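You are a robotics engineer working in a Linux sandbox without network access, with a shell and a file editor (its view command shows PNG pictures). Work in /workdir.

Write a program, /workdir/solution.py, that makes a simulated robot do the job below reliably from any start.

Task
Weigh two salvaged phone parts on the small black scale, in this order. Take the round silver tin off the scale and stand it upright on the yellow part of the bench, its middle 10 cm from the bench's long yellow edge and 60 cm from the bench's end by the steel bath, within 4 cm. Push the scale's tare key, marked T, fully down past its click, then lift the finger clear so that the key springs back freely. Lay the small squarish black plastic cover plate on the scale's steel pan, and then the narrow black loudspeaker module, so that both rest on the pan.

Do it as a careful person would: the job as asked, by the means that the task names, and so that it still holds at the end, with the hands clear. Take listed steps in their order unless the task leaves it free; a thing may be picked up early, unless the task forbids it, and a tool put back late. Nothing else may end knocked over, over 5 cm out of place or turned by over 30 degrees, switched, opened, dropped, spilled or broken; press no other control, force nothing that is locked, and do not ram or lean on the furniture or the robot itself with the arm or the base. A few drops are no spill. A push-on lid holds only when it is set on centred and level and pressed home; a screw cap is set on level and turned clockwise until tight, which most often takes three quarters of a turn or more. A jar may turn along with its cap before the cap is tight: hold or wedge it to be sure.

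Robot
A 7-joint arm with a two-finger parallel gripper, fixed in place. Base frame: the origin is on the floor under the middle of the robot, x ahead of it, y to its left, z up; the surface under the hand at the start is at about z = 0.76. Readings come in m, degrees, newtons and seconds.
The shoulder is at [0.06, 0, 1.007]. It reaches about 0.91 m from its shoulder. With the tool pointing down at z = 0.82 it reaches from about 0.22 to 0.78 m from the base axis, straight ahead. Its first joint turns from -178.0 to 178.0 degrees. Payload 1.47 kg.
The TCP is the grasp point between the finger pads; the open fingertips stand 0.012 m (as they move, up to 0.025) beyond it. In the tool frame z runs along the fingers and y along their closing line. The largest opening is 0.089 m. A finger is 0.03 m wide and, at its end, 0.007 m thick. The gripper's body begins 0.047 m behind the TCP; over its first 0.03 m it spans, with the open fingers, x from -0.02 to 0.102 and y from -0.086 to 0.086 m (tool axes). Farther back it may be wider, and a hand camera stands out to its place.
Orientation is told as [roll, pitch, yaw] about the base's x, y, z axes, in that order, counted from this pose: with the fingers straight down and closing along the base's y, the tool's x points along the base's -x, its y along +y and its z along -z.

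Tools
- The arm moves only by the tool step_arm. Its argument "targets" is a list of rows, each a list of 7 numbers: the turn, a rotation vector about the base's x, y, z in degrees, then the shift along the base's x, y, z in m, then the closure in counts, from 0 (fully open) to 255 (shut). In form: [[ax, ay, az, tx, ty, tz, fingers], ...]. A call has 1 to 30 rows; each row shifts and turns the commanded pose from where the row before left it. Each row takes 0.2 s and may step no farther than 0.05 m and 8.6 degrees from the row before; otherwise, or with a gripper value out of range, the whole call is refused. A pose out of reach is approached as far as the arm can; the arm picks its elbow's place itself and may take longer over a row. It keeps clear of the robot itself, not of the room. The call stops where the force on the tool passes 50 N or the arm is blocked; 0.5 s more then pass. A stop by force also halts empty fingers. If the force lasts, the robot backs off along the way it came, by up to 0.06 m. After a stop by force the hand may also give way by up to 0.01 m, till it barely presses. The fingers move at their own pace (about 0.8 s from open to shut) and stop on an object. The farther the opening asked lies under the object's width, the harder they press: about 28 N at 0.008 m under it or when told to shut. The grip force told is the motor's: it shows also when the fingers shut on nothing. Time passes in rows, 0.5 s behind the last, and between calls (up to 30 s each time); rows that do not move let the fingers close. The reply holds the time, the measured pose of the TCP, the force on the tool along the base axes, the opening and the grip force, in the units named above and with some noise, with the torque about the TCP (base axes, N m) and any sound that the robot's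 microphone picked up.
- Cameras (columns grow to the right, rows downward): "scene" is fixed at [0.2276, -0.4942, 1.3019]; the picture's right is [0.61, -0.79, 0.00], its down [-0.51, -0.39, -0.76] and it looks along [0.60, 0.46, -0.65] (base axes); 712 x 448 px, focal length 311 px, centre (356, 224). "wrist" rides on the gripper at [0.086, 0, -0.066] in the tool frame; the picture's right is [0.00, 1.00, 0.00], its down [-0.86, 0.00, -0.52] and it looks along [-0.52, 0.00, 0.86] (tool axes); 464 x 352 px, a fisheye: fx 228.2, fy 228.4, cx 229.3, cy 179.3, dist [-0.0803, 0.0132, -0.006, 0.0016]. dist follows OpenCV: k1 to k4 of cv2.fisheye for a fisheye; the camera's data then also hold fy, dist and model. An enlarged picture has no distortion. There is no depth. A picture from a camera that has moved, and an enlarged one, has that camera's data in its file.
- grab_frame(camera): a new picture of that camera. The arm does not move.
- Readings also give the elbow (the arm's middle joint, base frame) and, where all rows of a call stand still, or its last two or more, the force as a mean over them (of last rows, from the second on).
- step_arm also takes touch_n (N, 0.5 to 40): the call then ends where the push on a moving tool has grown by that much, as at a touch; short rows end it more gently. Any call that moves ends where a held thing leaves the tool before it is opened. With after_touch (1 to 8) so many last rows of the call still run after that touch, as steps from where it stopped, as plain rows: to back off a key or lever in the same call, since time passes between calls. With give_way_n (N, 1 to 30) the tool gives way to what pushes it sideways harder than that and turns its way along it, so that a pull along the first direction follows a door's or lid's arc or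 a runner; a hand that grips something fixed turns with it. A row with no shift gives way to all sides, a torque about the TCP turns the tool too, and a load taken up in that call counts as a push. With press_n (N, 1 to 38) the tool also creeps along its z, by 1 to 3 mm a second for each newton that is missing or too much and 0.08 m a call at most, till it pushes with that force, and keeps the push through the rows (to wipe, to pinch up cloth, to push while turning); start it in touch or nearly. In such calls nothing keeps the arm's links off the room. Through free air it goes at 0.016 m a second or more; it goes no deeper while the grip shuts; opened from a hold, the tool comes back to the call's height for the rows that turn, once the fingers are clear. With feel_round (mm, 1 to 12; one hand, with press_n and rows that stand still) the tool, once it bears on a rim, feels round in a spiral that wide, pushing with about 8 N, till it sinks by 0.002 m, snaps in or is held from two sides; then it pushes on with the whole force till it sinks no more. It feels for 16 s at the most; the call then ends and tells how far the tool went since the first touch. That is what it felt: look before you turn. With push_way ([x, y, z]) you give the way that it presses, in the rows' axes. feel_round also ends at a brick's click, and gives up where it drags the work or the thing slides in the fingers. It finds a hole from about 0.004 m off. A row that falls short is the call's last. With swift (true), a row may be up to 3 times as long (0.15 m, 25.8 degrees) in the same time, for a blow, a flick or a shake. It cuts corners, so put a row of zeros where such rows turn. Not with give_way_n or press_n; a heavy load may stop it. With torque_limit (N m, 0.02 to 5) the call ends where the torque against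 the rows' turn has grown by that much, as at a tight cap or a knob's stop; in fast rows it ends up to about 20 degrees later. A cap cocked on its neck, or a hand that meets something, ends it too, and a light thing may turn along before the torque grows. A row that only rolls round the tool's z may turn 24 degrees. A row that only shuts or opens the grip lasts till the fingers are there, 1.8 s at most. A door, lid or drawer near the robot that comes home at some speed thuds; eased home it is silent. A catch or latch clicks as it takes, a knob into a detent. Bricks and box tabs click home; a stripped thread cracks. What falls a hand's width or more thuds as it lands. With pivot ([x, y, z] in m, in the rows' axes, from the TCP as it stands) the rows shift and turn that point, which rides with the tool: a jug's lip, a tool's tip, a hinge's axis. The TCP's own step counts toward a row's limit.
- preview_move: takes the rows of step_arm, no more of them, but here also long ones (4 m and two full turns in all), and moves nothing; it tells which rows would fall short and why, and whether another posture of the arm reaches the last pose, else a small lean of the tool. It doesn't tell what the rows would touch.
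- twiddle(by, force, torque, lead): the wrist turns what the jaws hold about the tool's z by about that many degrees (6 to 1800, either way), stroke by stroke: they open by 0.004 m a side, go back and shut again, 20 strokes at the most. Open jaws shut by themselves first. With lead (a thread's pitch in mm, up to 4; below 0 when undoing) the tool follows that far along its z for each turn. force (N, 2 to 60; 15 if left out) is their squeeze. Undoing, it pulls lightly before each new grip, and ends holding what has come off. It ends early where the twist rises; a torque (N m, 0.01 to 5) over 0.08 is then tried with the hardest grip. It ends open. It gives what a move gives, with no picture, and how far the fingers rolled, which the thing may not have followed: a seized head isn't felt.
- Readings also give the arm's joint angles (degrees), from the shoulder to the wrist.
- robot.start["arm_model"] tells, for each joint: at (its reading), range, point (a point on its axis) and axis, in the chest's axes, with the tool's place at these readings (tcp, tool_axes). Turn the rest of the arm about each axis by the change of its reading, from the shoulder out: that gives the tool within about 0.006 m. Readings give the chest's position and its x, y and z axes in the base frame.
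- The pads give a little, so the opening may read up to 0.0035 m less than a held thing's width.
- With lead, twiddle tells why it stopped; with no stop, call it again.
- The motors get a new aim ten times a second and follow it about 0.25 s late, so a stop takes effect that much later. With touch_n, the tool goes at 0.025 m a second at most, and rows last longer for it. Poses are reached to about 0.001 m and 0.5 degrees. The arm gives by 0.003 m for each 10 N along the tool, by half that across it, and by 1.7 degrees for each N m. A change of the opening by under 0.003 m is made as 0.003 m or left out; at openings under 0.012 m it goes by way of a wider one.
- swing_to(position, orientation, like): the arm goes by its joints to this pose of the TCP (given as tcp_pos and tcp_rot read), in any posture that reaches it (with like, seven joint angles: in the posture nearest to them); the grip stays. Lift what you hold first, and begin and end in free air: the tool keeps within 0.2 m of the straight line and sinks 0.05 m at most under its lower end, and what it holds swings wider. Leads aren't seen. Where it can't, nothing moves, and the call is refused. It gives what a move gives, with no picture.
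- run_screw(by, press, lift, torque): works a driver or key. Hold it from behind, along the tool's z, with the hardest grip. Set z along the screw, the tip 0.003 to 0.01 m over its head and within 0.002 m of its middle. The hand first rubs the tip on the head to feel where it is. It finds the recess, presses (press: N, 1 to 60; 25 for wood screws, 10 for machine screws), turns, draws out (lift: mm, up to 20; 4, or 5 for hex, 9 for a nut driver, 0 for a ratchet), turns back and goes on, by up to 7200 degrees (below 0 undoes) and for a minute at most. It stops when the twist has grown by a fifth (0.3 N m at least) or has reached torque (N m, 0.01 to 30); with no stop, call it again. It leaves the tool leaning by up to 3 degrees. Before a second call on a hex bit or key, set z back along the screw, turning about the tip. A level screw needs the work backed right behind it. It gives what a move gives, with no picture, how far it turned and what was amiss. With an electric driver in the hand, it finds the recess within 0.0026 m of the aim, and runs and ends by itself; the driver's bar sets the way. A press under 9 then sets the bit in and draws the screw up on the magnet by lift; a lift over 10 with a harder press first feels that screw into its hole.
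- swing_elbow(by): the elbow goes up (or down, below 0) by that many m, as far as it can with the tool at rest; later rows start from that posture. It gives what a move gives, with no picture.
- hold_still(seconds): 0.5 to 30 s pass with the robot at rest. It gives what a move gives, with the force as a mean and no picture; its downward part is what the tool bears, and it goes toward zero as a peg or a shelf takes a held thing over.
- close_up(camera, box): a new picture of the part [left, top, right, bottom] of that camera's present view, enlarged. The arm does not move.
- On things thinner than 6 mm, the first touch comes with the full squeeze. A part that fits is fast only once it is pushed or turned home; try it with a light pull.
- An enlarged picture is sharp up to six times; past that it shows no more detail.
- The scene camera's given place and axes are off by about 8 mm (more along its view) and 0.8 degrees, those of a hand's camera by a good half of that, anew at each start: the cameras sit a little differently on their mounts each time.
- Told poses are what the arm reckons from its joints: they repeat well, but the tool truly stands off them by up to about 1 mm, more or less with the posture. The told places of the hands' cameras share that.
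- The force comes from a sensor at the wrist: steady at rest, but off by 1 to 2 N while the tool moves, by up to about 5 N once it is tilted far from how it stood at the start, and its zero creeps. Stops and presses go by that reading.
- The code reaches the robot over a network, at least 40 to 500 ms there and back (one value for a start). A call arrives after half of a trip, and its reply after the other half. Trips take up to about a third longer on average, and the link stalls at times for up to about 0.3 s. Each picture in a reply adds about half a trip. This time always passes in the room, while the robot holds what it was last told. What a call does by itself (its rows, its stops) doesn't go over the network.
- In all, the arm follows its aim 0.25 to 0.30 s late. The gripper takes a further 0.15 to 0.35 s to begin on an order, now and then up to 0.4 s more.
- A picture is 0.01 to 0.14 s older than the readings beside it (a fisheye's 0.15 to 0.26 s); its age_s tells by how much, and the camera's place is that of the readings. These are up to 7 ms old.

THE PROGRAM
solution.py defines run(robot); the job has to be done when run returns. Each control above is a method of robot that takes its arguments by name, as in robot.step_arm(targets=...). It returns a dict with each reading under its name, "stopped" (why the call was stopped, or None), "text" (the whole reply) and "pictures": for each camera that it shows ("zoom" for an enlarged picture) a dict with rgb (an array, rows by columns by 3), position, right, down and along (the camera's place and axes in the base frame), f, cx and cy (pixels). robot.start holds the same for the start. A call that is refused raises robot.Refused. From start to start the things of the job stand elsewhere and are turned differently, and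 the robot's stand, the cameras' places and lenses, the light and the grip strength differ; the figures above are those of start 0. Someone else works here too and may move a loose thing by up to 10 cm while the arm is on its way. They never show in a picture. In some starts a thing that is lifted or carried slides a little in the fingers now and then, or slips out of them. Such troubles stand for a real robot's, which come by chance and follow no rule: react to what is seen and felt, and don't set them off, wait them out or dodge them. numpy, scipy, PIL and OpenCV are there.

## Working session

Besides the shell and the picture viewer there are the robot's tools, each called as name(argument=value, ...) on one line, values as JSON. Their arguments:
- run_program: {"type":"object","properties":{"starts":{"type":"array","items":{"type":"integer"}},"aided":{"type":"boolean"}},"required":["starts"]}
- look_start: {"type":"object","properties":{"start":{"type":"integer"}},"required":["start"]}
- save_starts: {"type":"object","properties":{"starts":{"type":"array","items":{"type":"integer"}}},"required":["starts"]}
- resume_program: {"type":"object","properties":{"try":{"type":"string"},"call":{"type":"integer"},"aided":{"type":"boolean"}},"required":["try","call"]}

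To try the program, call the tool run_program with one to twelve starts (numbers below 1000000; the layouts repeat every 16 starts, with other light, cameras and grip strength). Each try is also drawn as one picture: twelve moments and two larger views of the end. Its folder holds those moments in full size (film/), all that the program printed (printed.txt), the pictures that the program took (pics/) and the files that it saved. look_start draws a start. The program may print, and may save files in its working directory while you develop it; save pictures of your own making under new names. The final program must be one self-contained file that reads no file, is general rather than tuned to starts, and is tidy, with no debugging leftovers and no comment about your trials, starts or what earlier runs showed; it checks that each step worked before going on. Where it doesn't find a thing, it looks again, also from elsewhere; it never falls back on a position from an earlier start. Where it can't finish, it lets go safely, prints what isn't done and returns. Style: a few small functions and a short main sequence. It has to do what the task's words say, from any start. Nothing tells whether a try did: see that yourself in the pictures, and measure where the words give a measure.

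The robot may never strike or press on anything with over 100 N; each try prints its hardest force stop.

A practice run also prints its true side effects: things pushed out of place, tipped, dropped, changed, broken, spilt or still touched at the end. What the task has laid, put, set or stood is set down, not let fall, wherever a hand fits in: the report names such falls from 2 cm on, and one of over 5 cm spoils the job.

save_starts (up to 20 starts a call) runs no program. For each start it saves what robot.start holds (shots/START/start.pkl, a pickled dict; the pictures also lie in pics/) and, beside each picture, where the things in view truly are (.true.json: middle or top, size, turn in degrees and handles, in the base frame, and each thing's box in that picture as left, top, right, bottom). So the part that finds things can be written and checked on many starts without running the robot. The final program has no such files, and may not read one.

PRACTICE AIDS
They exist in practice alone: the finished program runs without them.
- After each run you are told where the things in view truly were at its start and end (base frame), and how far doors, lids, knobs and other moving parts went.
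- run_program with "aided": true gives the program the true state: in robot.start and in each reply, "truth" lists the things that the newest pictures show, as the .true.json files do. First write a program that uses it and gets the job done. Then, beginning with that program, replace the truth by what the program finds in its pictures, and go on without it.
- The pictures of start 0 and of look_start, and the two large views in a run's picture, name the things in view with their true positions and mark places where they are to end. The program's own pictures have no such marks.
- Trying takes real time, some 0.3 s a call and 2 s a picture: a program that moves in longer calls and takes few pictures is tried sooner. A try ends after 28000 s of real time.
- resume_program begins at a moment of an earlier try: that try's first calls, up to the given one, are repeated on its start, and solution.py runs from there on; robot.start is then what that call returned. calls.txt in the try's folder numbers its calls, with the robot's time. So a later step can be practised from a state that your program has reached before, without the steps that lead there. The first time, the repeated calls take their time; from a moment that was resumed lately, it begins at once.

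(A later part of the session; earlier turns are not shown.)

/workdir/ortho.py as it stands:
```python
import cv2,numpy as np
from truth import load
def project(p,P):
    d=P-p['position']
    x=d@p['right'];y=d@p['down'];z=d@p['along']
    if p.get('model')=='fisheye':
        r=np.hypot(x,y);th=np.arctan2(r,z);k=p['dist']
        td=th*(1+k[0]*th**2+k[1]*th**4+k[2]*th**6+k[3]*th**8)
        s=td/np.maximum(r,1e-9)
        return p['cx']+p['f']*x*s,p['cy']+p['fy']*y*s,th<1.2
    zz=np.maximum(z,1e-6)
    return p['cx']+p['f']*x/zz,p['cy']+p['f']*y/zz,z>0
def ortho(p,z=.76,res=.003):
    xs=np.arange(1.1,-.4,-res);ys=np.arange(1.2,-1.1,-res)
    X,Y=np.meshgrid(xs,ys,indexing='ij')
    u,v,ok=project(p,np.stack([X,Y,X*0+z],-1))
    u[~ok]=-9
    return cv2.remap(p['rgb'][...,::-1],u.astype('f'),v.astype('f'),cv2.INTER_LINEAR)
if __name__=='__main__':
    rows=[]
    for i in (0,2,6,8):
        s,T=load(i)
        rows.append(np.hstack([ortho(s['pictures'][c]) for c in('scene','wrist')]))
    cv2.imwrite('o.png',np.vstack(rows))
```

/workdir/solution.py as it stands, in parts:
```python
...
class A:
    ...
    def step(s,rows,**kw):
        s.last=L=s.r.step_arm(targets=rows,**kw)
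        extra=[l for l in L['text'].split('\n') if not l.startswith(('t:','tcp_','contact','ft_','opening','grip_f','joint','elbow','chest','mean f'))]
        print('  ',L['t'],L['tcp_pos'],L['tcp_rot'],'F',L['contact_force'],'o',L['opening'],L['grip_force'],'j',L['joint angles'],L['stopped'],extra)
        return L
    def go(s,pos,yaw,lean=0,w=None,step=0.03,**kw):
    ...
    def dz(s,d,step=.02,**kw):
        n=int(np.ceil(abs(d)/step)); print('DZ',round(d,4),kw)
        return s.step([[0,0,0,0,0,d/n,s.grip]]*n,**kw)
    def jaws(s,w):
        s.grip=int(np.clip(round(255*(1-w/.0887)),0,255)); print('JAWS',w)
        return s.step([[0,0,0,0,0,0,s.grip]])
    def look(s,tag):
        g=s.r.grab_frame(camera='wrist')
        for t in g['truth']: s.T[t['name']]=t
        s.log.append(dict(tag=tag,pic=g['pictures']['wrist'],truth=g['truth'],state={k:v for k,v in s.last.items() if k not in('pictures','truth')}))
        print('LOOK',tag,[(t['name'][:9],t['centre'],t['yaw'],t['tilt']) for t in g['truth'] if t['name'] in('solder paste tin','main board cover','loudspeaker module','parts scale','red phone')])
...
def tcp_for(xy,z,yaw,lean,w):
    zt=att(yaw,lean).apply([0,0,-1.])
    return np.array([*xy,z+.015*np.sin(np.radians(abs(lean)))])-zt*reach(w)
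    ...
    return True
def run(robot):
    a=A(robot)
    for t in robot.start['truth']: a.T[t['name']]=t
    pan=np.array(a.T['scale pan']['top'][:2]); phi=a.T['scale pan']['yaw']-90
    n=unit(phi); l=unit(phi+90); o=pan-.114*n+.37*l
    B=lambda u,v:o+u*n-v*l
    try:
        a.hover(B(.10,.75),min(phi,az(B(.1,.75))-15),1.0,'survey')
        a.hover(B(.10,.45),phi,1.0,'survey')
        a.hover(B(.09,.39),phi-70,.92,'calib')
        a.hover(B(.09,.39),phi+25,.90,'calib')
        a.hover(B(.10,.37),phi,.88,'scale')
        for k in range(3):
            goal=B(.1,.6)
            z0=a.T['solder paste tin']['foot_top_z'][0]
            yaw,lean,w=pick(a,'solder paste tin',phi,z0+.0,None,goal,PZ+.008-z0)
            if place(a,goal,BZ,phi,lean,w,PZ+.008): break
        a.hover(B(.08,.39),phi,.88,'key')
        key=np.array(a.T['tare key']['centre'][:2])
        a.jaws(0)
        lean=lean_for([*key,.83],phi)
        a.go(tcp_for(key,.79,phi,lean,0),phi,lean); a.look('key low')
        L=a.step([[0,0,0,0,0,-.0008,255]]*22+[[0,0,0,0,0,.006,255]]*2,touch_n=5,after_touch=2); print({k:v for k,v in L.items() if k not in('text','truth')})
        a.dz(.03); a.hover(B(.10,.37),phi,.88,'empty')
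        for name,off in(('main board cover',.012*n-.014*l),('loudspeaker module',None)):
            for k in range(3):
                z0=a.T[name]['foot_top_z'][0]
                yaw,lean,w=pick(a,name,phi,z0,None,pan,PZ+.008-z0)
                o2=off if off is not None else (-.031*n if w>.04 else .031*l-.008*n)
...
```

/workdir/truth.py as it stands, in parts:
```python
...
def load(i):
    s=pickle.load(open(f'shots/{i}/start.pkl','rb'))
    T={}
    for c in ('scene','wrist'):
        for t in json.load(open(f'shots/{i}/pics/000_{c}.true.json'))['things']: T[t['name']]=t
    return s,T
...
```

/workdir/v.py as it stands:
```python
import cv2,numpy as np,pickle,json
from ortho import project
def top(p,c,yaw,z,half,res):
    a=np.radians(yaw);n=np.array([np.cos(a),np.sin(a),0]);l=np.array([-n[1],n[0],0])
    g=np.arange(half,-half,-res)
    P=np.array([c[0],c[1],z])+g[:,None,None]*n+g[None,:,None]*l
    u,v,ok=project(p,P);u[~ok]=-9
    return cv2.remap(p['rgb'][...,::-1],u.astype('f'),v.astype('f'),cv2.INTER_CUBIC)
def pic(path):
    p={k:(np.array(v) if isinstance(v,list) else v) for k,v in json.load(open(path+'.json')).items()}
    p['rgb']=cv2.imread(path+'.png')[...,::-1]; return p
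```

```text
truly, at the end (base frame, m): solder paste tin middle [0.47, 0.25, 0.767], turned 90.0 degrees; yellow bench top top [0.51, -0.3, 0.76], turned 90.0 degrees; tare key middle [0.421, 0.448, 0.781], slid to -0.0 (shut 0.0, open 0.002); main board cover middle [0.496, 0.456, 0.783], turned 162.0 degrees; scale pan top [0.484, 0.48, 0.782], turned 90.0 degrees; loudspeaker module middle [0.452, 0.479, 0.784], turned 4.0 degrees; parts scale middle [0.47, 0.48, 0.771], turned -90.0 degrees; bath start key middle [0.421, 0.658, 0.792], slid to -0.0 (shut 0.0, open 0.002); red phone middle [0.57, 0.33, 0.764], turned 94.0 degrees; ultrasonic bath middle [0.48, 0.71, 0.818], turned -90.0 degrees; ultrasonic bath cord middle [0.62, 0.72, 0.772]; ultrasonic bath plug middle [0.688, 0.72, 0.845], turned -90.0 degrees
truly, parts that move: tare key slides from 0 (shut) to 2 (open) mm: -0 at the start, -0 to -0 on the way, -0 at the end; bath start key slides from 0 (shut) to 2 (open) mm: -0 at the start, -0 to -0 on the way, -0 at the end
.0, -0.2] o 0.0604 28.0 j [35.5, 31.8, -17.9, 102.2, 12.5, 48.0, -151.3] None []
LOOK held loudspeaker module [('solder pa', [0.47, 0.25, 0.767], 90.0, 0), ('main boar', [0.496, 0.456, 0.783], 162.0, 0), ('loudspeak', [0.598, 0.195, 0.791], -13.0, 0), ('red phone', [0.57, 0.33, 0.764], 94.0, 0), ('parts sca', [0.47, 0.48, 0.771], -90.0, 0)]
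GO [0.453  0.48   0.8106] 0.0 0 None
   87.9 [0.4532, 0.4806, 0.8097] [0.0, -0.1, -0.3] F [-0.3, -0.1, 0.1] o 0.0604 28.1 j [57.7, 39.3, -8.9, 88.1, 7.0, 53.0, -133.1] None []
LOOK over [('solder pa', [0.47, 0.25, 0.767], 90.0, 0), ('main boar', [0.496, 0.456, 0.783], 162.0, 0), ('loudspeak', [0.452, 0.48, 0.79], 4.0, 0), ('parts sca', [0.47, 0.48, 0.771], -90.0, 0), ('red phone', [0.57, 0.33, 0.764], 94.0, 0)]
GO [0.453  0.48   0.8086] 0.0 0 None
   88.9 [0.4531, 0.4794, 0.809] [0.0, -0.1, 0.2] F [0.1, 0.1, 0.2] o 0.0604 28.2 j [57.5, 39.2, -8.7, 88.5, 6.9, 52.8, -133.7] None []
DZ -0.012 {'touch_n': 2}
   90.6 [0.4528, 0.4796, 0.8062] [0.0, 0.0, 0.2] F [-0.3, 0.3, 0.7] o 0.0604 27.7 j [57.5, 39.5, -8.7, 88.5, 6.9, 52.5, -133.6] stopped in row 5: the force on the tool changed by as much as was asked; the commanded pose now lies on the row's line, as far along as the tool got ["stopped in row 5: the force on the tool changed by as much as was asked; the commanded pose now lies on the row's line, as far along as the tool got"]
JAWS 0.069
   91.8 [0.4529, 0.4796, 0.8061] [0.0, 0.0, 0.2] F [-0.2, 0.4, 0.2] o 0.0692 0.0 j [57.5, 39.5, -8.7, 88.5, 6.9, 52.5, -133.6] None []
DZ 0.02 {}
   92.7 [0.4525, 0.4797, 0.8258] [0.0, 0.0, 0.2] F [-0.2, 0.1, 0.3] o 0.0692 0.1 j [57.4, 37.7, -8.6, 87.9, 6.4, 54.8, -133.2] None []
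GO [0.453 0.48  0.87 ] 0.0 0 0.0887
   94.4 [0.4534, 0.4793, 0.8706] [0.0, 0.0, 0.2] F [-0.2, 0.2, 0.1] o 0.0887 0.1 j [57.0, 34.4, -8.3, 85.5, 5.3, 60.4, -132.7] None []
LOOK placed [('solder pa', [0.47, 0.25, 0.767], 90.0, 0), ('main boar', [0.496, 0.456, 0.783], 162.0, 0), ('loudspeak', [0.452, 0.479, 0.784], 4.0, 0), ('parts sca', [0.47, 0.48, 0.771], -90.0, 0), ('red phone', [0.57, 0.33, 0.764], 94.0, 0)]
GO [0.47 0.48 0.9 ] 0.0 0 0.0887
   95.7 [0.4697, 0.4804, 0.8992] [0.0, 0.0, -0.3] F [0.0, 0.3, -0.3] o 0.0887 0.0 j [55.4, 35.3, -8.1, 79.2, 5.1, 65.8, -133.1] None []
LOOK end [('solder pa', [0.47, 0.25, 0.767], 90.0, 0), ('main boar', [0.496, 0.456, 0.783], 162.0, 0), ('loudspeak', [0.452, 0.479, 0.784], 4.0, 0), ('parts sca', [0.47, 0.48, 0.771], -90.0, 0), ('red phone', [0.57, 0.33, 0.764], 94.0, 0)]

start 14: the program ran to its end; ended at 121 s after 86 calls; force stops 0; side effects: none; picture: runs/005_start14/film.png
truly, at the start (base frame, m): solder paste tin middle [0.038, 0.717, 0.789], turned 135.0 degrees; tare key middle [0.016, 0.65, 0.781], slid to -0.0 (shut 0.0, open 0.002); main board cover middle [0.324, 0.474, 0.761], turned -4.0 degrees; scale pan top [0.038, 0.717, 0.782], turned 135.0 degrees; loudspeaker module middle [0.098, 0.533, 0.762], turned -162.0 degrees; parts scale middle [0.028, 0.707, 0.771], turned -45.0 degrees; red phone middle [0.205, 0.672, 0.764], turned 139.0 degrees; bath start key middle [-0.132, 0.798, 0.792], slid to -0.0 (shut 0.0, open 0.002); ultrasonic bath middle [-0.127, 0.877, 0.818], turned -45.0 degrees
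truly, at the end (base frame, m): solder paste tin middle [0.19, 0.543, 0.767], turned 135.0 degrees; tare key middle [0.016, 0.65, 0.781], slid to -0.0 (shut 0.0, open 0.002); main board cover middle [0.057, 0.714, 0.783], turned 30.0 degrees; scale pan top [0.038, 0.718, 0.782], turned 135.0 degrees; loudspeaker module middle [0.017, 0.697, 0.784], turned -131.0 degrees; parts scale middle [0.028, 0.708, 0.771], turned -45.0 degrees; bath start key middle [-0.132, 0.798, 0.792], slid to -0.0 (shut 0.0, open 0.002); red phone middle [0.205, 0.672, 0.764], turned 139.0 degrees; ultrasonic bath middle [-0.127, 0.877, 0.818], turned -45.0 degrees; ultrasonic bath cord middle [-0.035, 0.983, 0.772]; battery charger plug middle [0.228, 0.935, 0.845], turned 135.0 degrees; ultrasonic bath plug middle [0.013, 1.031, 0.845], turned -45.0 degrees; heat pad plug middle [0.327, 0.836, 0.845], turned 135.0 degrees; soldering station plug middle [0.122, 1.041, 0.845], turned 135.0 degrees; soldering station cord middle [0.17, 1.079, 0.774]; heat pad cord middle [0.389, 0.887, 0.771]
truly, parts that move: tare key slides from 0 (shut) to 2 (open) mm: -0 at the start, -0 to -0 on the way, -0 at the end; bath start key slides from 0 (shut) to 2 (open) mm: -0 at the start, -0 to -0 on the way, -0 at the end
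LOOK held loudspeaker module [('solder pa', [0.19, 0.543, 0.767], 135.0, 0), ('main boar', [0.057, 0.714, 0.783], 30.0, 0), ('loudspeak', [0.099, 0.534, 0.791], -163.0, 0), ('red phone', [0.205, 0.672, 0.764], 139.0, 0), ('parts sca', [0.028, 0.708, 0.771], -45.0, 0)]
GO [0.0141 0.6931 0.8125] 45.0 8 None
   110.9 [0.0144, 0.6922, 0.8118] [0.2, -8.1, 45.1] F [-0.1, -0.1, -1.0] o 0.0604 27.5 j [92.2, 50.6, 5.1, 69.3, -12.2, 55.4, -123.3] None []
LOOK over [('solder pa', [0.19, 0.543, 0.767], 135.0, 0), ('main boar', [0.057, 0.714, 0.783], 30.0, 0), ('loudspeak', [0.017, 0.695, 0.791], -131.0, 0), ('parts sca', [0.028, 0.708, 0.771], -45.0, 0), ('red phone', [0.205, 0.672, 0.764], 139.0, 0)]
GO [0.0141 0.6931 0.8105] 45.0 8 None
   112.2 [0.0134, 0.6938, 0.811] [0.2, -8.1, 45.0] F [-0.2, -0.1, -1.0] o 0.0604 27.5 j [92.3, 51.1, 5.1, 68.5, -12.2, 55.7, -123.2] None []
DZ -0.012 {'touch_n': 2}
   114.5 [0.0138, 0.6939, 0.8052] [0.2, -8.1, 45.0] F [-0.4, 0.1, -0.5] o 0.0604 27.9 j [92.3, 51.6, 5.1, 68.6, -12.3, 55.2, -123.1] stopped in row 7: the force on the tool changed by as much as was asked; the commanded pose now lies on the row's line, as far along as the tool got ["stopped in row 7: the force on the tool changed by as much as was asked; the commanded pose now lies on the row's line, as far along as the tool got"]
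JAWS 0.069
   115.9 [0.0139, 0.6939, 0.8052] [0.2, -8.1, 45.0] F [-0.3, 0.1, -0.9] o 0.0692 0.1 j [92.3, 51.6, 5.1, 68.6, -12.3, 55.2, -123.1] None []
DZ 0.02 {}
   116.9 [0.0142, 0.693, 0.8246] [0.2, -8.1, 45.0] F [-0.3, 0.2, -1.3] o 0.0692 0.1 j [92.1, 49.9, 5.5, 68.3, -12.3, 57.2, -123.3] None []
GO [0.0161 0.6951 0.87  ] 45.0 0 0.0887
   118.3 [0.016, 0.6953, 0.871] [-0.2, -0.1, 45.1] F [-0.4, -0.8, -0.1] o 0.0887 0.1 j [89.6, 55.4, 8.9, 49.8, -7.8, 75.3, -128.4] None []
LOOK placed [('solder pa', [0.19, 0.543, 0.767], 135.0, 0), ('main boar', [0.057, 0.714, 0.783], 30.0, 0), ('loudspeak', [0.017, 0.697, 0.784], -131.0, 0), ('parts sca', [0.028, 0.708, 0.771], -45.0, 0), ('red phone', [0.205, 0.672, 0.764], 139.0, 0)]
GO [0.0281 0.7071 0.9   ] 45.0 4 0.0887
   120.0 [0.0277, 0.7071, 0.8989] [-0.1, -3.8, 45.1] F [-0.4, -0.3, -1.1] o 0.0887 0.0 j [90.2, 55.2, 7.8, 46.0, -9.7, 76.8, -128.5] None []
LOOK end [('solder pa', [0.19, 0.543, 0.767], 135.0, 0), ('main boar', [0.057, 0.714, 0.783], 30.0, 0), ('loudspeak', [0.017, 0.697, 0.784], -131.0, 0), ('parts sca', [0.028, 0.708, 0.771], -45.0, 0), ('red phone', [0.205, 0.672, 0.764], 139.0, 0)]
```

```bash
cd /workdir; cat > short.py <<'E'
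import sys,re
t=open(sys.argv[1]).read()
if len(sys.argv)<3: t=re.sub(r' j \[[^\]]*\]','',t)
t=t.replace('the force on the tool changed by as much as was asked; the commanded pose now lies on the row\'s line, as far along as the tool got','TOUCH')
t=t.replace('; the commanded pose is now the measured one','')
t=re.sub(r", \('(parts sca|red phone).*",'',t)
t=re.sub(r"""(, )?["']stopped in row[^"']*["']""",'',t)
t=t.replace(' None []','').replace("'",'').replace(', ',',')
print('\n'.join(l[:230] for l in t.split('\n')))
E
python short.py runs/005_start0/printed.txt | grep -A3 "LOOK key low"; echo ==4; python short.py runs/005_start4/printed.txt | sed -n '16,85p' | grep -vE "^(JAWS|DZ|GO)" | sed 's/,(main.*//' ; echo ==6; python short.py runs/005_start6/printed.txt j | head -14 | grep -v LOOK
```

```text
LOOK key low [(solder pa,[0.47,0.25,0.767],89.0,0),(main boar,[0.485,0.111,0.761],-134.0,0),(loudspeak,[0.437,0.383,0.762],89.0,0)
   49.8 [0.4205,0.4481,0.8174] [0.2,0.1,0.0] F [0.2,-0.2,0.0] o 0.0 23.1 None [a touch in row 16; it went on from row 23,heard: click]
{stopped: None,t: 49.8,tcp_pos: [0.4205,0.4481,0.8174],tcp_rot: [0.2,0.1,0.0],contact_force: [0.2,-0.2,0.0],ft_torque: [0.03,0.04,0.0],opening: 0.0,grip_force: 23.1,joint angles: [41.9,30.4,10.5,101.8,-6.8,48.3,-124.4],elbow: [0.1
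DZ 0.03 {}
==4
   10.2 [0.4676,0.4293,0.9568] [0.6,0.1,-33.5] F [0.0,0.4,0.2] o 0.0888 0.1 None [out of reach,approached as far as the arm can: row 1 (row 1: joint 1 at its end (1 is at the shoulder); short by 0.019 m and 6.0 degrees)]
LOOK pick solder paste tin [(solder pa,[0.484,0.48,0.789],90.0,0)
   12.0 [0.4679,0.4295,0.9545] [0.6,0.1,-32.7] F [0.0,0.0,0.2] o 0.046 0.1 None [out of reach,approached as far as the arm can: row 1 (row 1: joint 1 at its end (1 is at the shoulder); short by 0.027 m and 6.0 degrees)]
LOOK low solder paste tin [(solder pa,[0.484,0.48,0.789],90.0,0)
   17.7 [0.4677,0.4301,0.9355] [0.6,0.1,-32.7] F [-0.1,0.1,0.0] o 0.046 0.1
   19.4 [0.4678,0.4301,0.9354] [0.6,0.0,-32.7] F [-0.1,0.4,0.0] o 0.046 0.0
   20.9 [0.4677,0.4301,0.9354] [0.6,0.1,-32.7] F [-0.1,0.5,0.1] o 0.014 0.0
   21.8 [0.4676,0.43,0.9428] [0.6,0.0,-32.7] F [-0.4,0.3,-0.3] o 0.014 0.0
LOOK held solder paste tin [(solder pa,[0.484,0.48,0.789],90.0,0)
   25.1 [0.4696,0.2502,0.8144] [0.3,0.0,0.1] F [-0.7,0.4,0.0] o 0.014 0.0
LOOK over [(solder pa,[0.484,0.48,0.789],90.0,0)
   27.1 [0.4701,0.2501,0.8147] [0.2,0.0,-0.1] F [-0.5,0.3,0.1] o 0.0888 0.2
   28.7 [0.4696,0.25,0.8752] [0.3,0.0,-0.1] F [-0.3,0.3,-0.6] o 0.0888 0.0
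LOOK lost [(solder pa,[0.484,0.48,0.789],90.0,0)
   31.1 [0.483,0.4307,0.8709] [-0.1,0.0,-0.6] F [-0.3,0.2,-0.1] o 0.0888 0.0 None [out of reach,approached as far as the arm can: row 7 (row 7: joint 1 at its end (1 is at the shoulder); short by 0.021 m and 0.0 degrees)]
LOOK pick solder paste tin [(solder pa,[0.484,0.48,0.789],90.0,0)
   32.8 [0.483,0.4308,0.8704] [0.0,-0.1,-0.6] F [-0.4,0.1,0.4] o 0.046 0.1 None [out of reach,approached as far as the arm can: row 1 (row 1: joint 1 at its end (1 is at the shoulder); short by 0.023 m and 0.0 degrees)]
LOOK low solder paste tin [(solder pa,[0.484,0.48,0.789],90.0,0)
   37.7 [0.4836,0.431,0.8498] [0.0,0.0,-0.6] F [-0.2,0.3,0.1] o 0.046 0.1
   38.6 [0.4833,0.431,0.8513] [0.0,-0.1,-0.6] F [-0.5,0.3,0.1] o 0.046 0.1
   40.0 [0.4834,0.431,0.8513] [0.0,-0.1,-0.6] F [-0.3,0.4,0.1] o 0.014 0.1
   40.9 [0.4831,0.4308,0.8588] [0.0,-0.1,-0.7] F [-0.1,0.3,0.1] o 0.014 0.1
LOOK held solder paste tin [(solder pa,[0.484,0.48,0.789],90.0,0)
   43.9 [0.4698,0.2503,0.8156] [0.1,0.2,0.0] F [-0.4,0.3,-0.1] o 0.014 0.0
LOOK over [(solder pa,[0.484,0.48,0.789],90.0,0)
   46.0 [0.4702,0.2497,0.8157] [0.0,0.2,0.0] F [0.0,0.5,-0.2] o 0.0888 0.0
   47.3 [0.4697,0.2492,0.8757] [0.1,0.2,0.0] F [-0.2,0.6,-0.1] o 0.0888 0.1
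LOOK lost [(solder pa,[0.484,0.48,0.789],90.0,0)
   49.8 [0.4831,0.4308,0.8709] [-0.1,-0.1,0.0] F [-0.2,0.1,0.1] o 0.0888 0.1 None [out of reach,approached as far as the arm can: row 7 (row 7: joint 1 at its end (1 is at the shoulder); short by 0.021 m and 0.0 degrees)]
LOOK pick solder paste tin [(solder pa,[0.484,0.48,0.789],90.0,0)
   51.5 [0.4828,0.4315,0.8696] [-0.1,-0.1,0.0] F [-0.2,0.4,-0.1] o 0.046 0.1 None [out of reach,approached as far as the arm can: row 1 (row 1: joint 1 at its end (1 is at the shoulder); short by 0.023 m and 0.0 degrees)]
LOOK low solder paste tin [(solder pa,[0.484,0.48,0.789],90.0,0)
   56.4 [0.4836,0.4316,0.8495] [-0.1,-0.1,0.0] F [-0.1,0.3,0.1] o 0.046 0.1
   57.3 [0.4837,0.4316,0.8506] [-0.1,-0.1,0.0] F [0.0,0.3,0.1] o 0.046 0.0
   58.8 [0.4839,0.4315,0.8506] [-0.1,-0.1,0.0] F [-0.2,0.0,0.1] o 0.014 0.1
   59.7 [0.4827,0.4311,0.8585] [-0.1,-0.1,0.0] F [-0.2,0.3,0.1] o 0.014 0.0
LOOK held solder paste tin [(solder pa,[0.484,0.48,0.789],90.0,0)
   62.7 [0.4697,0.2503,0.8151] [0.0,-0.1,0.0] F [0.1,0.4,-0.2] o 0.014 0.2
LOOK over [(solder pa,[0.484,0.48,0.789],90.0,0)
   64.8 [0.4698,0.2502,0.8151] [0.0,-0.1,-0.1] F [-0.1,0.1,0.0] o 0.0888 0.1
   66.2 [0.4701,0.2503,0.8747] [0.0,-0.1,-0.1] F [-0.2,0.2,0.3] o 0.0888 0.0
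LOOK lost [(solder pa,[0.484,0.48,0.789],90.0,0)
==6
GO [0.47 0.1  1.  ] -1.3 0 0.0887
   0.9 [0.4699,0.0994,1.0002] [0.0,0.1,-1.0] F [0.4,-0.2,-0.2] o 0.0888 0.1 j [97.9,-38.7,-67.5,120.0,-35.9,79.6,-135.6]
GO [0.47 0.4  1.  ] 0.0 0 0.0887
   4.0 [0.4707,0.3995,1.0] [-0.2,-0.1,-0.2] F [0.4,-0.1,-0.1] o 0.0888 0.0 j [175.0,-37.1,-110.1,84.8,-35.1,82.4,-114.1]
GO [0.46 0.46 0.92] -70.0 0 0.0887
   6.0 [0.4653,0.4275,0.9629] [0.3,0.1,-33.2] F [0.3,-0.4,0.2] o 0.0888 0.1 j [175.3,-58.0,-92.9,83.0,-57.8,91.0,-69.0] None [out of reach,approached as far as the arm can: row 5 (row 5: joint 1 at its end (1 is at the shoulder); 
GO [0.46 0.46 0.9 ] 25.0 0 0.0887
   7.2 [0.4657,0.4276,0.9605] [0.2,0.1,-31.5] F [-0.3,-0.2,0.1] o 0.0888 0.0 j [175.3,-58.2,-92.9,83.1,-58.0,90.9,-70.6] None [out of reach,approached as far as the arm can: row 1 (row 1: joint 1 at its end (1 is at the shoulder);
GO [0.47 0.48 0.88] 0.0 0 0.0887
   8.4 [0.467,0.4277,0.9596] [0.2,0.1,-31.0] F [0.2,0.1,0.2] o 0.0888 0.1 j [175.5,-58.3,-93.1,82.9,-58.2,90.9,-71.2] None [out of reach,approached as far as the arm can: row 1 (row 1: joint 1 at its end (1 is at the shoulder); sh
```

```bash
cd /workdir; for s in 5 9 14; do echo == $s; python short.py runs/005_start$s/printed.txt | grep -E "^LOOK|left the|heard" | awk '{k=$0; sub(/^[^[]*/,"",k); if(k!=p) print; p=k}' | sed 's/solder pa,//;s/main boar,//;s/loudspeak,//' | cut -c1-170; done
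```

```text
== 5
LOOK survey [([0.109,0.717,0.789],135.0,0),([0.395,0.374,0.761],162.0,0),([0.292,0.583,0.762],25.0,0)
LOOK held solder paste tin [([0.109,0.718,0.797],135.0,0),([0.395,0.374,0.761],162.0,0),([0.292,0.583,0.762],25.0,0)
LOOK over [([0.261,0.545,0.796],135.0,0),([0.395,0.374,0.761],162.0,0),([0.292,0.583,0.762],25.0,0)
LOOK placed [([0.262,0.545,0.767],135.0,0),([0.395,0.374,0.761],162.0,0),([0.292,0.583,0.762],25.0,0)
   46.4 [0.0867,0.6499,0.8177] [0.1,0.2,44.9] F [0.0,-0.7,0.4] o 0.0 19.8 None [a touch in row 16; it went on from row 23,heard: click]
LOOK empty [([0.262,0.545,0.767],135.0,0),([0.395,0.374,0.761],162.0,0),([0.292,0.583,0.762],25.0,0)
LOOK held main board cover [([0.262,0.545,0.767],135.0,0),([0.395,0.374,0.791],162.0,0),([0.292,0.583,0.762],25.0,0)
LOOK over [([0.262,0.545,0.767],135.0,0),([0.127,0.717,0.79],-149.0,0),([0.292,0.583,0.762],25.0,0)
LOOK placed [([0.262,0.545,0.767],135.0,0),([0.127,0.716,0.783],-149.0,0),([0.292,0.583,0.762],25.0,0)
LOOK held loudspeaker module [([0.262,0.545,0.767],135.0,0),([0.127,0.716,0.783],-149.0,0),([0.295,0.58,0.762],25.0,0)
LOOK held loudspeaker module [([0.262,0.545,0.767],135.0,0),([0.127,0.716,0.783],-149.0,0),([0.301,0.573,0.762],24.0,0)
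LOOK held loudspeaker module [([0.262,0.545,0.767],135.0,0),([0.127,0.716,0.783],-149.0,0),([0.307,0.565,0.762],22.0,0)
== 9
LOOK survey [([0.484,0.48,0.789],90.0,0),([0.581,0.057,0.761],-65.0,0),([0.601,0.511,0.762],132.0,0)
LOOK held solder paste tin [([0.484,0.48,0.796],90.0,0),([0.581,0.057,0.761],-65.0,0),([0.601,0.511,0.762],132.0,0)
   30.1 [0.478,0.3866,0.815] [0.3,-0.1,0.0] F [-0.3,0.1,0.1] o 0.014 0.7 stopped in row 5: the held thing left the tool []
LOOK over [([0.481,0.387,0.777],165.0,90),([0.581,0.057,0.761],-65.0,0),([0.601,0.511,0.762],132.0,0)
LOOK lost [([0.48,0.388,0.777],138.0,87),([0.581,0.057,0.761],-65.0,0),([0.601,0.511,0.762],132.0,0)
LOOK held solder paste tin [([0.481,0.388,0.777],3.0,88),([0.581,0.057,0.761],-65.0,0),([0.601,0.511,0.762],132.0,0)
LOOK over [([0.471,0.255,0.778],-23.0,104),([0.581,0.057,0.761],-65.0,0),([0.601,0.511,0.762],132.0,0)
LOOK lost [([0.472,0.26,0.777],5.0,87),([0.581,0.057,0.761],-65.0,0),([0.601,0.511,0.762],132.0,0)
LOOK held solder paste tin [([0.471,0.26,0.812],1.0,89),([0.581,0.057,0.761],-65.0,0),([0.601,0.511,0.762],132.0,0)
LOOK over [([0.47,0.25,0.806],1.0,89),([0.581,0.057,0.761],-65.0,0),([0.601,0.511,0.762],132.0,0)
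LOOK lost [([0.471,0.279,0.767],59.0,0),([0.581,0.057,0.761],-65.0,0),([0.601,0.511,0.762],132.0,0)
   82.9 [0.4216,0.4478,0.8175] [-0.1,0.0,-0.2] F [0.1,0.2,-0.4] o 0.0 17.9 None [a touch in row 16; it went on from row 23,heard: click]
LOOK empty [([0.471,0.279,0.767],59.0,0),([0.581,0.057,0.761],-65.0,0),([0.601,0.511,0.762],132.0,0)
LOOK held main board cover [([0.471,0.279,0.767],59.0,0),([0.58,0.056,0.791],-65.0,0),([0.601,0.511,0.762],132.0,0)
LOOK over [([0.471,0.279,0.767],59.0,0),([0.496,0.465,0.791],-14.0,0),([0.601,0.511,0.762],132.0,0)
LOOK placed [([0.471,0.279,0.767],59.0,0),([0.495,0.466,0.783],-14.0,0),([0.601,0.511,0.762],132.0,0)
LOOK held loudspeaker module [([0.471,0.279,0.767],59.0,0),([0.495,0.466,0.783],-14.0,0),([0.6,0.511,0.792],132.0,1)
LOOK over [([0.471,0.279,0.767],59.0,0),([0.495,0.466,0.783],-14.0,0),([0.477,0.512,0.791],95.0,3)
LOOK placed [([0.471,0.279,0.767],59.0,0),([0.495,0.466,0.783],-14.0,0),([0.478,0.512,0.784],95.0,0)
== 14
LOOK survey [([0.038,0.717,0.789],135.0,0),([0.324,0.474,0.761],-4.0,0),([0.098,0.533,0.762],-162.0,0)
LOOK held solder paste tin [([0.038,0.717,0.796],135.0,0),([0.324,0.474,0.761],-4.0,0),([0.098,0.533,0.762],-162.0,0)
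LOOK over [([0.189,0.543,0.795],135.0,0),([0.324,0.474,0.761],-4.0,0),([0.098,0.533,0.762],-162.0,0)
LOOK placed [([0.19,0.543,0.767],135.0,0),([0.324,0.474,0.761],-4.0,0),([0.098,0.533,0.762],-162.0,0)
   50.5 [0.0165,0.6505,0.8176] [-0.1,0.3,45.1] F [0.0,-0.3,0.0] o 0.0 22.9 None [a touch in row 16; it went on from row 23,heard: click]
LOOK empty [([0.19,0.543,0.767],135.0,0),([0.324,0.474,0.761],-4.0,0),([0.098,0.533,0.762],-162.0,0)
LOOK held main board cover [([0.19,0.543,0.767],135.0,0),([0.324,0.473,0.791],-4.0,0),([0.098,0.533,0.762],-162.0,0)
   69.1 [0.2338,0.552,0.815] [-0.3,-7.8,20.9] F [-0.1,0.0,-0.7] o 0.0228 0.1 stopped in row 6: the held thing left the tool []
LOOK over [([0.19,0.543,0.767],135.0,0),([0.268,0.524,0.761],1.0,0),([0.098,0.533,0.762],-162.0,0)
LOOK held main board cover [([0.19,0.543,0.767],135.0,0),([0.269,0.523,0.791],1.0,0),([0.098,0.533,0.762],-162.0,0)
LOOK over [([0.19,0.543,0.767],135.0,0),([0.057,0.714,0.79],30.0,1),([0.098,0.533,0.762],-162.0,0)
LOOK placed [([0.19,0.543,0.767],135.0,0),([0.057,0.714,0.783],30.0,0),([0.098,0.533,0.762],-162.0,0)
LOOK held loudspeaker module [([0.19,0.543,0.767],135.0,0),([0.057,0.714,0.783],30.0,0),([0.099,0.534,0.791],-163.0,0)
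LOOK over [([0.19,0.543,0.767],135.0,0),([0.057,0.714,0.783],30.0,0),([0.017,0.695,0.791],-131.0,0)
LOOK placed [([0.19,0.543,0.767],135.0,0),([0.057,0.714,0.783],30.0,0),([0.017,0.697,0.784],-131.0,0)
```

```bash
cd /workdir; cp solution.py aided1.py; python - <<'E'
s=open('aided1.py').read()
s=s[:s.index('def run(robot)')]+'''
def run(robot):
    a=A(robot)
    for t in robot.start['truth']: a.T[t['name']]=t
    L=robot.swing_to(position=[.42,.22,1.0],orientation=[0,0,-20],like=[31,10,0,100,0,70,-130]); a.last=L; print(L['text'])
    for yaw in (-22,-112):
        a.go([.42,.22,1.0],yaw)
        p=robot.start['pictures']['scene']; d=np.array([.42,.22,1.07])-p['position']
        u=p['cx']+p['f']*(d@p['right'])/(d@p['along']); v=p['cy']+p['f']*(d@p['down'])/(d@p['along'])
        robot.close_up(camera='scene',box=[int(u-110),max(0,int(v-110)),int(u+110),max(0,int(v-110))+220])
    a.go([.45,.44,.88],0,w=0); a.jaws(0)
    a.go(tcp_for([.421,.448],.787,0,0,0),0)
    L=a.step([[0,0,0,0,0,0,255]]*3,press_n=5); print(L.keys())
    L=a.step([[0,0,0,0,0,0,255]]*3)
    a.dz(.03)
    a.go(tcp_for([.421,.448],.787,0,0,0),0)
    a.dz(-.0075,step=.0007)
    a.dz(.03)
    a.go([.45,.44,.88],0,w=.0887); a.look('x')
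    print('.'*1500)
'''
open('solution.py','w').write(s)
E
```

```text
(no output)
```

run_program(starts=[6], aided=true)

```text
start 6: the program ran to its end; ended at 23 s after 16 calls; force stops 0; side effects: none; picture: runs/006_start6/film.png
truly, at the start (base frame, m): solder paste tin middle [0.484, 0.48, 0.789], turned 90.0 degrees; yellow bench top top [0.51, -0.3, 0.76], turned 90.0 degrees; tare key middle [0.421, 0.448, 0.781], slid to -0.0 (shut 0.0, open 0.002); main board cover middle [0.629, 0.052, 0.761], turned 175.0 degrees; scale pan top [0.484, 0.48, 0.782], turned 90.0 degrees; loudspeaker module middle [0.608, 0.42, 0.762], turned 97.0 degrees; red phone middle [0.57, 0.33, 0.764], turned 94.0 degrees; parts scale middle [0.47, 0.48, 0.771], turned -90.0 degrees; heat pad plug middle [0.772, 0.36, 0.845], turned 90.0 degrees
truly, at the end (base frame, m): solder paste tin middle [0.484, 0.48, 0.789], turned 90.0 degrees; yellow bench top top [0.51, -0.3, 0.76], turned 90.0 degrees; tare key middle [0.421, 0.448, 0.781], slid to -0.0 (shut 0.0, open 0.002); main board cover middle [0.629, 0.052, 0.761], turned 175.0 degrees; scale pan top [0.484, 0.48, 0.782], turned 90.0 degrees; loudspeaker module middle [0.608, 0.42, 0.762], turned 97.0 degrees; parts scale middle [0.47, 0.48, 0.771], turned -90.0 degrees; red phone middle [0.57, 0.33, 0.764], turned 94.0 degrees; bath start key middle [0.421, 0.658, 0.792], slid to -0.0 (shut 0.0, open 0.002); ultrasonic bath middle [0.48, 0.71, 0.818], turned -90.0 degrees; battery charger plug middle [0.772, 0.5, 0.845], turned 90.0 degrees; heat pad plug middle [0.772, 0.36, 0.845], turned 90.0 degrees; ultrasonic bath cord middle [0.62, 0.72, 0.772]; ultrasonic bath plug middle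 [0.688, 0.72, 0.845], turned -90.0 degrees; soldering station plug middle [0.772, 0.65, 0.845], turned 90.0 degrees; heat pad cord middle [0.852, 0.353, 0.771]
truly, parts that move: tare key slides from 0 (shut) to 2 (open) mm: -0 at the start, -0 to 1.5 on the way, -0 at the end; bath start key slides from 0 (shut) to 2 (open) mm: -0 at the start, -0 to -0 on the way, -0 at the end
346] [0.3, -0.1, 0.2] F [-0.2, 0.1, -0.1] o 0.0 22.7 j [33.4, 29.9, 20.5, 101.2, -12.9, 50.9, -120.7] None []
GO [0.421  0.448  0.8113] 0 0 None
   17.6 [0.4211, 0.4482, 0.8121] [-0.1, 0.1, 0.2] F [0.4, -0.1, 0.1] o 0.0 22.7 j [33.8, 32.3, 19.9, 101.4, -14.0, 48.8, -120.0] None []
DZ -0.0075 {}
   20.5 [0.4212, 0.4485, 0.8054] [-0.1, 0.1, 0.2] F [-0.5, -1.6, 3.7] o 0.0 21.8 j [34.0, 33.1, 19.7, 101.4, -14.3, 48.1, -119.8] None ['heard: click']
DZ 0.03 {}
   21.6 [0.4211, 0.448, 0.8339] [0.0, 0.1, 0.2] F [0.1, -0.1, -0.4] o 0.0 22.8 j [33.2, 30.3, 20.8, 100.7, -13.2, 51.5, -120.5] None []
GO [0.45 0.44 0.88] 0 0 0.0887
   23.1 [0.45, 0.4404, 0.88] [0.0, 0.1, -0.1] F [-0.2, 0.2, 0.1] o 0.0888 0.1 j [30.9, 28.9, 21.3, 94.6, -11.7, 58.8, -124.0] None []
LOOK x [('solder pa', [0.484, 0.48, 0.789], 90.0, 0), ('main boar', [0.629, 0.052, 0.761], 175.0, 0), ('loudspeak', [0.608, 0.42, 0.762], 97.0, 0), ('parts sca', [0.47, 0.48, 0.771], -90.0, 0), ('red phone', [0.57, 0.33, 0.764], 94.0, 0)]
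............................................................................................................................................................................................................................................................................................................................................................................................................................................................................................................................................................................................................................................................................................................................................................................................................................................................................................................................................................................................................................................................................................................................................................................................................................................................................................................................................................................................................................................................................................................................................................
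```

```bash
cd /workdir; python short.py runs/006_start6/printed.txt j | head -32 | cut -c1-250; python - <<'E'
from v import *
import glob
ims=[]
for f,yaw in zip(sorted(glob.glob('runs/006_start6/pics/*zoom.png')),(-22,-112)):
    p=pic(f[:-4]); a=np.radians(yaw); tx=-np.array([np.cos(a),np.sin(a),0]); ty=np.array([-np.sin(a),np.cos(a),0])
    ax=tx if yaw==-22 else ty
    g=np.arange(-.15,.15,.0005); h=np.arange(.25,-.05,-.0005)
    P=np.array([.42,.22,1.0])+h[:,None,None]*np.array([0,0,1.])+g[None,:,None]*ax
    u,v,ok=project(p,P)
    im=cv2.remap(p['rgb'][...,::-1],u.astype('f'),v.astype('f'),cv2.INTER_CUBIC)
    for k in range(0,600,100): cv2.line(im,(k,0),(k,599),(255,0,0),1);cv2.line(im,(0,k),(599,k),(255,0,0),1)
    ims.append(im)
cv2.imwrite('o.png',np.hstack(ims))
E
```

```text
t: 2.1
tcp_pos: [0.4201,0.2201,0.9999]
tcp_rot: [-0.1,0.1,-19.9]
contact_force: [0.3,-0.1,-0.1]
ft_torque: [0.01,0.05,0.0]
opening: 0.0888
grip_force: 0.1
joint angles: [32.1,-10.1,-0.6,122.3,-0.1,68.0,-128.6]
elbow: [0.061,-0.0,1.305]
chest position: [-0.0002,0.0001,1.0069]
chest axes: [[1.0,0.0,0.0],[0.0,1.0,0.0],[0.0,0.0,1.0]]
GO [0.42 0.22 1.  ] -22 0 None
   3.0 [0.42,0.2201,1.0] [0.0,0.1,-21.9] F [-0.2,-0.3,-0.1] o 0.0888 0.1 j [32.0,-10.2,-0.6,122.4,0.0,67.9,-126.6]
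GO [0.42 0.22 1.  ] -112 0 None
   6.7 [0.4197,0.2201,1.0] [0.1,-0.3,-112.1] F [0.4,0.0,0.0] o 0.0888 0.1 j [24.5,-10.2,6.6,122.3,1.0,68.0,-37.3]
GO [0.45 0.44 0.88] 0 0 0
   10.6 [0.4502,0.4408,0.8803] [-0.2,0.1,-0.1] F [0.4,0.3,0.0] o 0.0 22.7 j [32.2,29.0,19.8,94.1,-11.0,59.1,-124.4]
JAWS 0
   11.6 [0.4498,0.4404,0.8799] [-0.2,0.2,-0.3] F [0.3,0.1,0.1] o 0.0 22.5 j [32.2,28.9,19.8,94.3,-11.0,59.0,-124.3]
GO [0.421  0.448  0.8113] 0 0 None
   12.9 [0.421,0.448,0.8107] [0.1,0.1,0.2] F [0.1,-0.2,0.2] o 0.0 22.5 j [34.1,32.3,19.5,101.6,-13.7,48.4,-120.3]
   14.2 [0.4214,0.4479,0.8057] [0.1,0.0,0.2] F [0.2,-0.3,1.3] o 0.0 21.8 j [34.1,32.8,19.4,101.7,-14.0,47.8,-120.1] None [heard: click]
dict_keys([stopped,text,t,tcp_pos,tcp_rot,contact_force,mean force,ft_torque,opening,grip_force,joint angles,elbow,"joints allow a turn about the tools z of",chest position,chest axes,heard,truth,pictures])
   15.5 [0.4214,0.4479,0.8056] [0.1,0.0,0.2] F [0.3,-0.2,1.3] o 0.0 21.4 j [34.1,32.8,19.4,101.7,-13.9,47.8,-120.1]
DZ 0.03 {}
   16.6 [0.4208,0.4477,0.8346] [0.3,-0.1,0.2] F [-0.2,0.1,-0.1] o 0.0 22.7 j [33.4,29.9,20.5,101.2,-12.9,50.9,-120.7]
GO [0.421  0.448  0.8113] 0 0 None
   17.6 [0.4211,0.4482,0.8121] [-0.1,0.1,0.2] F [0.4,-0.1,0.1] o 0.0 22.7 j [33.8,32.3,19.9,101.4,-14.0,48.8,-120.0]
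DZ -0.0075 {}
   20.5 [0.4212,0.4485,0.8054] [-0.1,0.1,0.2] F [-0.5,-1.6,3.7] o 0.0 21.8 j [34.0,33.1,19.7,101.4,-14.3,48.1,-119.8] None [heard: click]
DZ 0.03 {}
   21.6 [0.4211,0.448,0.8339] [0.0,0.1,0.2] F [0.1,-0.1,-0.4] o 0.0 22.8 j [33.2,30.3,20.8,100.7,-13.2,51.5,-120.5]
```

View /workdir/o.png

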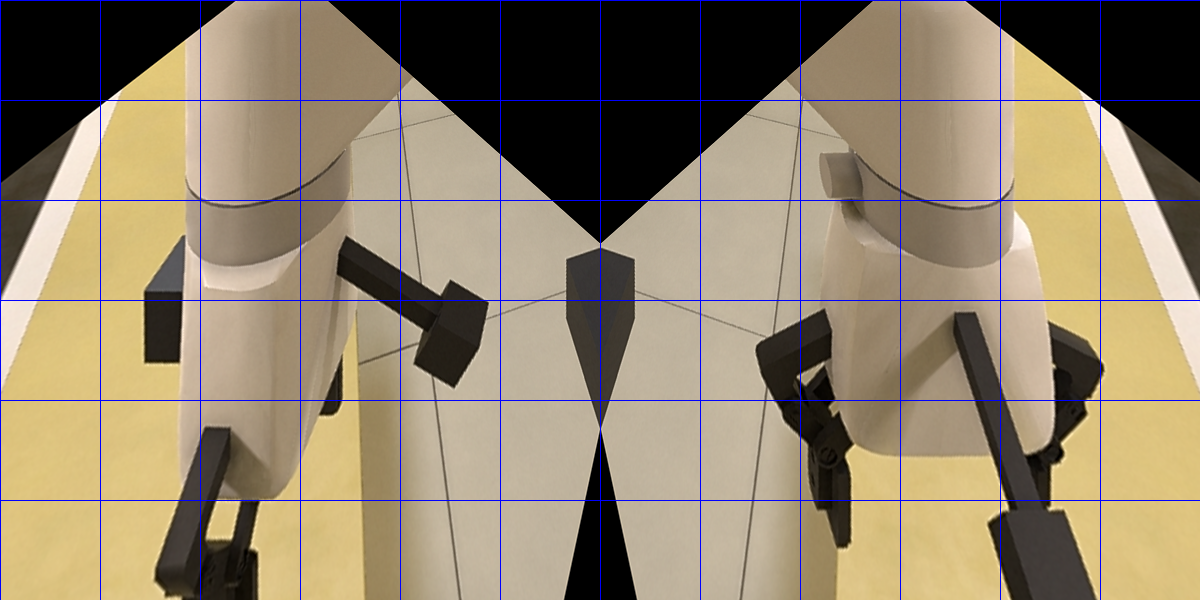

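```bash
cd /workdir; python - <<'E'
from v import *
p=pic('runs/003_start0/pics/005_zoom')
p['position']=p['position']+np.array([0,0,-.0075])
a=top(p,(.47,.48),0,.780,.08,.0002)
for k in range(0,800,50):
    cv2.line(a,(k,0),(k,799),(255,0,0),1);cv2.line(a,(0,k),(799,k),(255,0,0),1)
ims=[]
for s in (0,1,3,4,5,6,8,9,11,14):
    L=pickle.load(open(f'runs/005_start{s}/log.pkl','rb'))
    for tag,z in(('scale',.796),('end',.784)):
        l=[l for l in L if l['tag']==tag][0]; t=[t for t in l['truth'] if t['name']=='parts scale'][0]
        ims.append(top(l['pic'],t['centre'],t['yaw']+90,z,.08,.0008))
m=np.hstack([np.vstack(ims[r*4:r*4+4]) for r in range(5)])
cv2.imwrite('o.png',np.hstack([a,m]))
E
python short.py runs/005_start11/printed.txt | grep -A22 "LOOK low main" | sed 's/(solder pa[^)]*),//' | cut -c1-130 | grep -v "^[GDJ]"
```

```text
LOOK low main board cover [(main boar,[0.638,0.007,0.761],128.0,0),(loudspeak,[0.599,0.195,0.762],-13.0,0)
   55.5 [0.6382,0.0065,0.7823] [0.1,0.1,-38.5] F [-0.3,0.5,0.7] o 0.0547 0.4 stopped in row 14: TOUCH []
   56.4 [0.6383,0.0065,0.783] [0.1,0.1,-38.5] F [-0.1,0.3,-0.1] o 0.0547 0.0
   57.6 [0.6387,0.0068,0.7844] [-0.3,-0.1,-38.5] F [0.3,1.1,2.3] o 0.0423 27.8
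   58.7 [0.6379,0.0063,0.8131] [-0.4,-0.1,-38.5] F [-0.2,0.4,-0.2] o 0.0423 28.2
LOOK held main board cover [(main boar,[0.638,0.007,0.79],128.0,0),(loudspeak,[0.599,0.195,0.762],-13.0,0)
   64.6 [0.4949,0.4663,0.8133] [0.3,-0.1,0.1] F [-0.1,0.8,0.5] o 0.0423 27.8
LOOK over [(main boar,[0.495,0.467,0.79],167.0,1),(loudspeak,[0.599,0.195,0.762],-13.0,0)
   65.7 [0.4964,0.466,0.8113] [0.4,-0.1,0.0] F [-0.1,0.4,0.5] o 0.0423 27.9
   68.0 [0.4964,0.4662,0.8069] [0.3,-0.1,0.1] F [0.2,0.2,1.5] o 0.0423 27.5 stopped in row 8: TOUCH []
   70.3 [0.4963,0.4671,0.8102] [0.3,0.0,0.0] F [-0.5,0.5,0.0] o 0.0508 0.1
   71.2 [0.4967,0.4662,0.8267] [0.3,0.0,0.0] F [-0.1,0.1,0.2] o 0.0508 0.1
   72.3 [0.4954,0.4657,0.8691] [-0.2,0.1,0.0] F [-0.2,0.4,-0.1] o 0.0887 0.1
```

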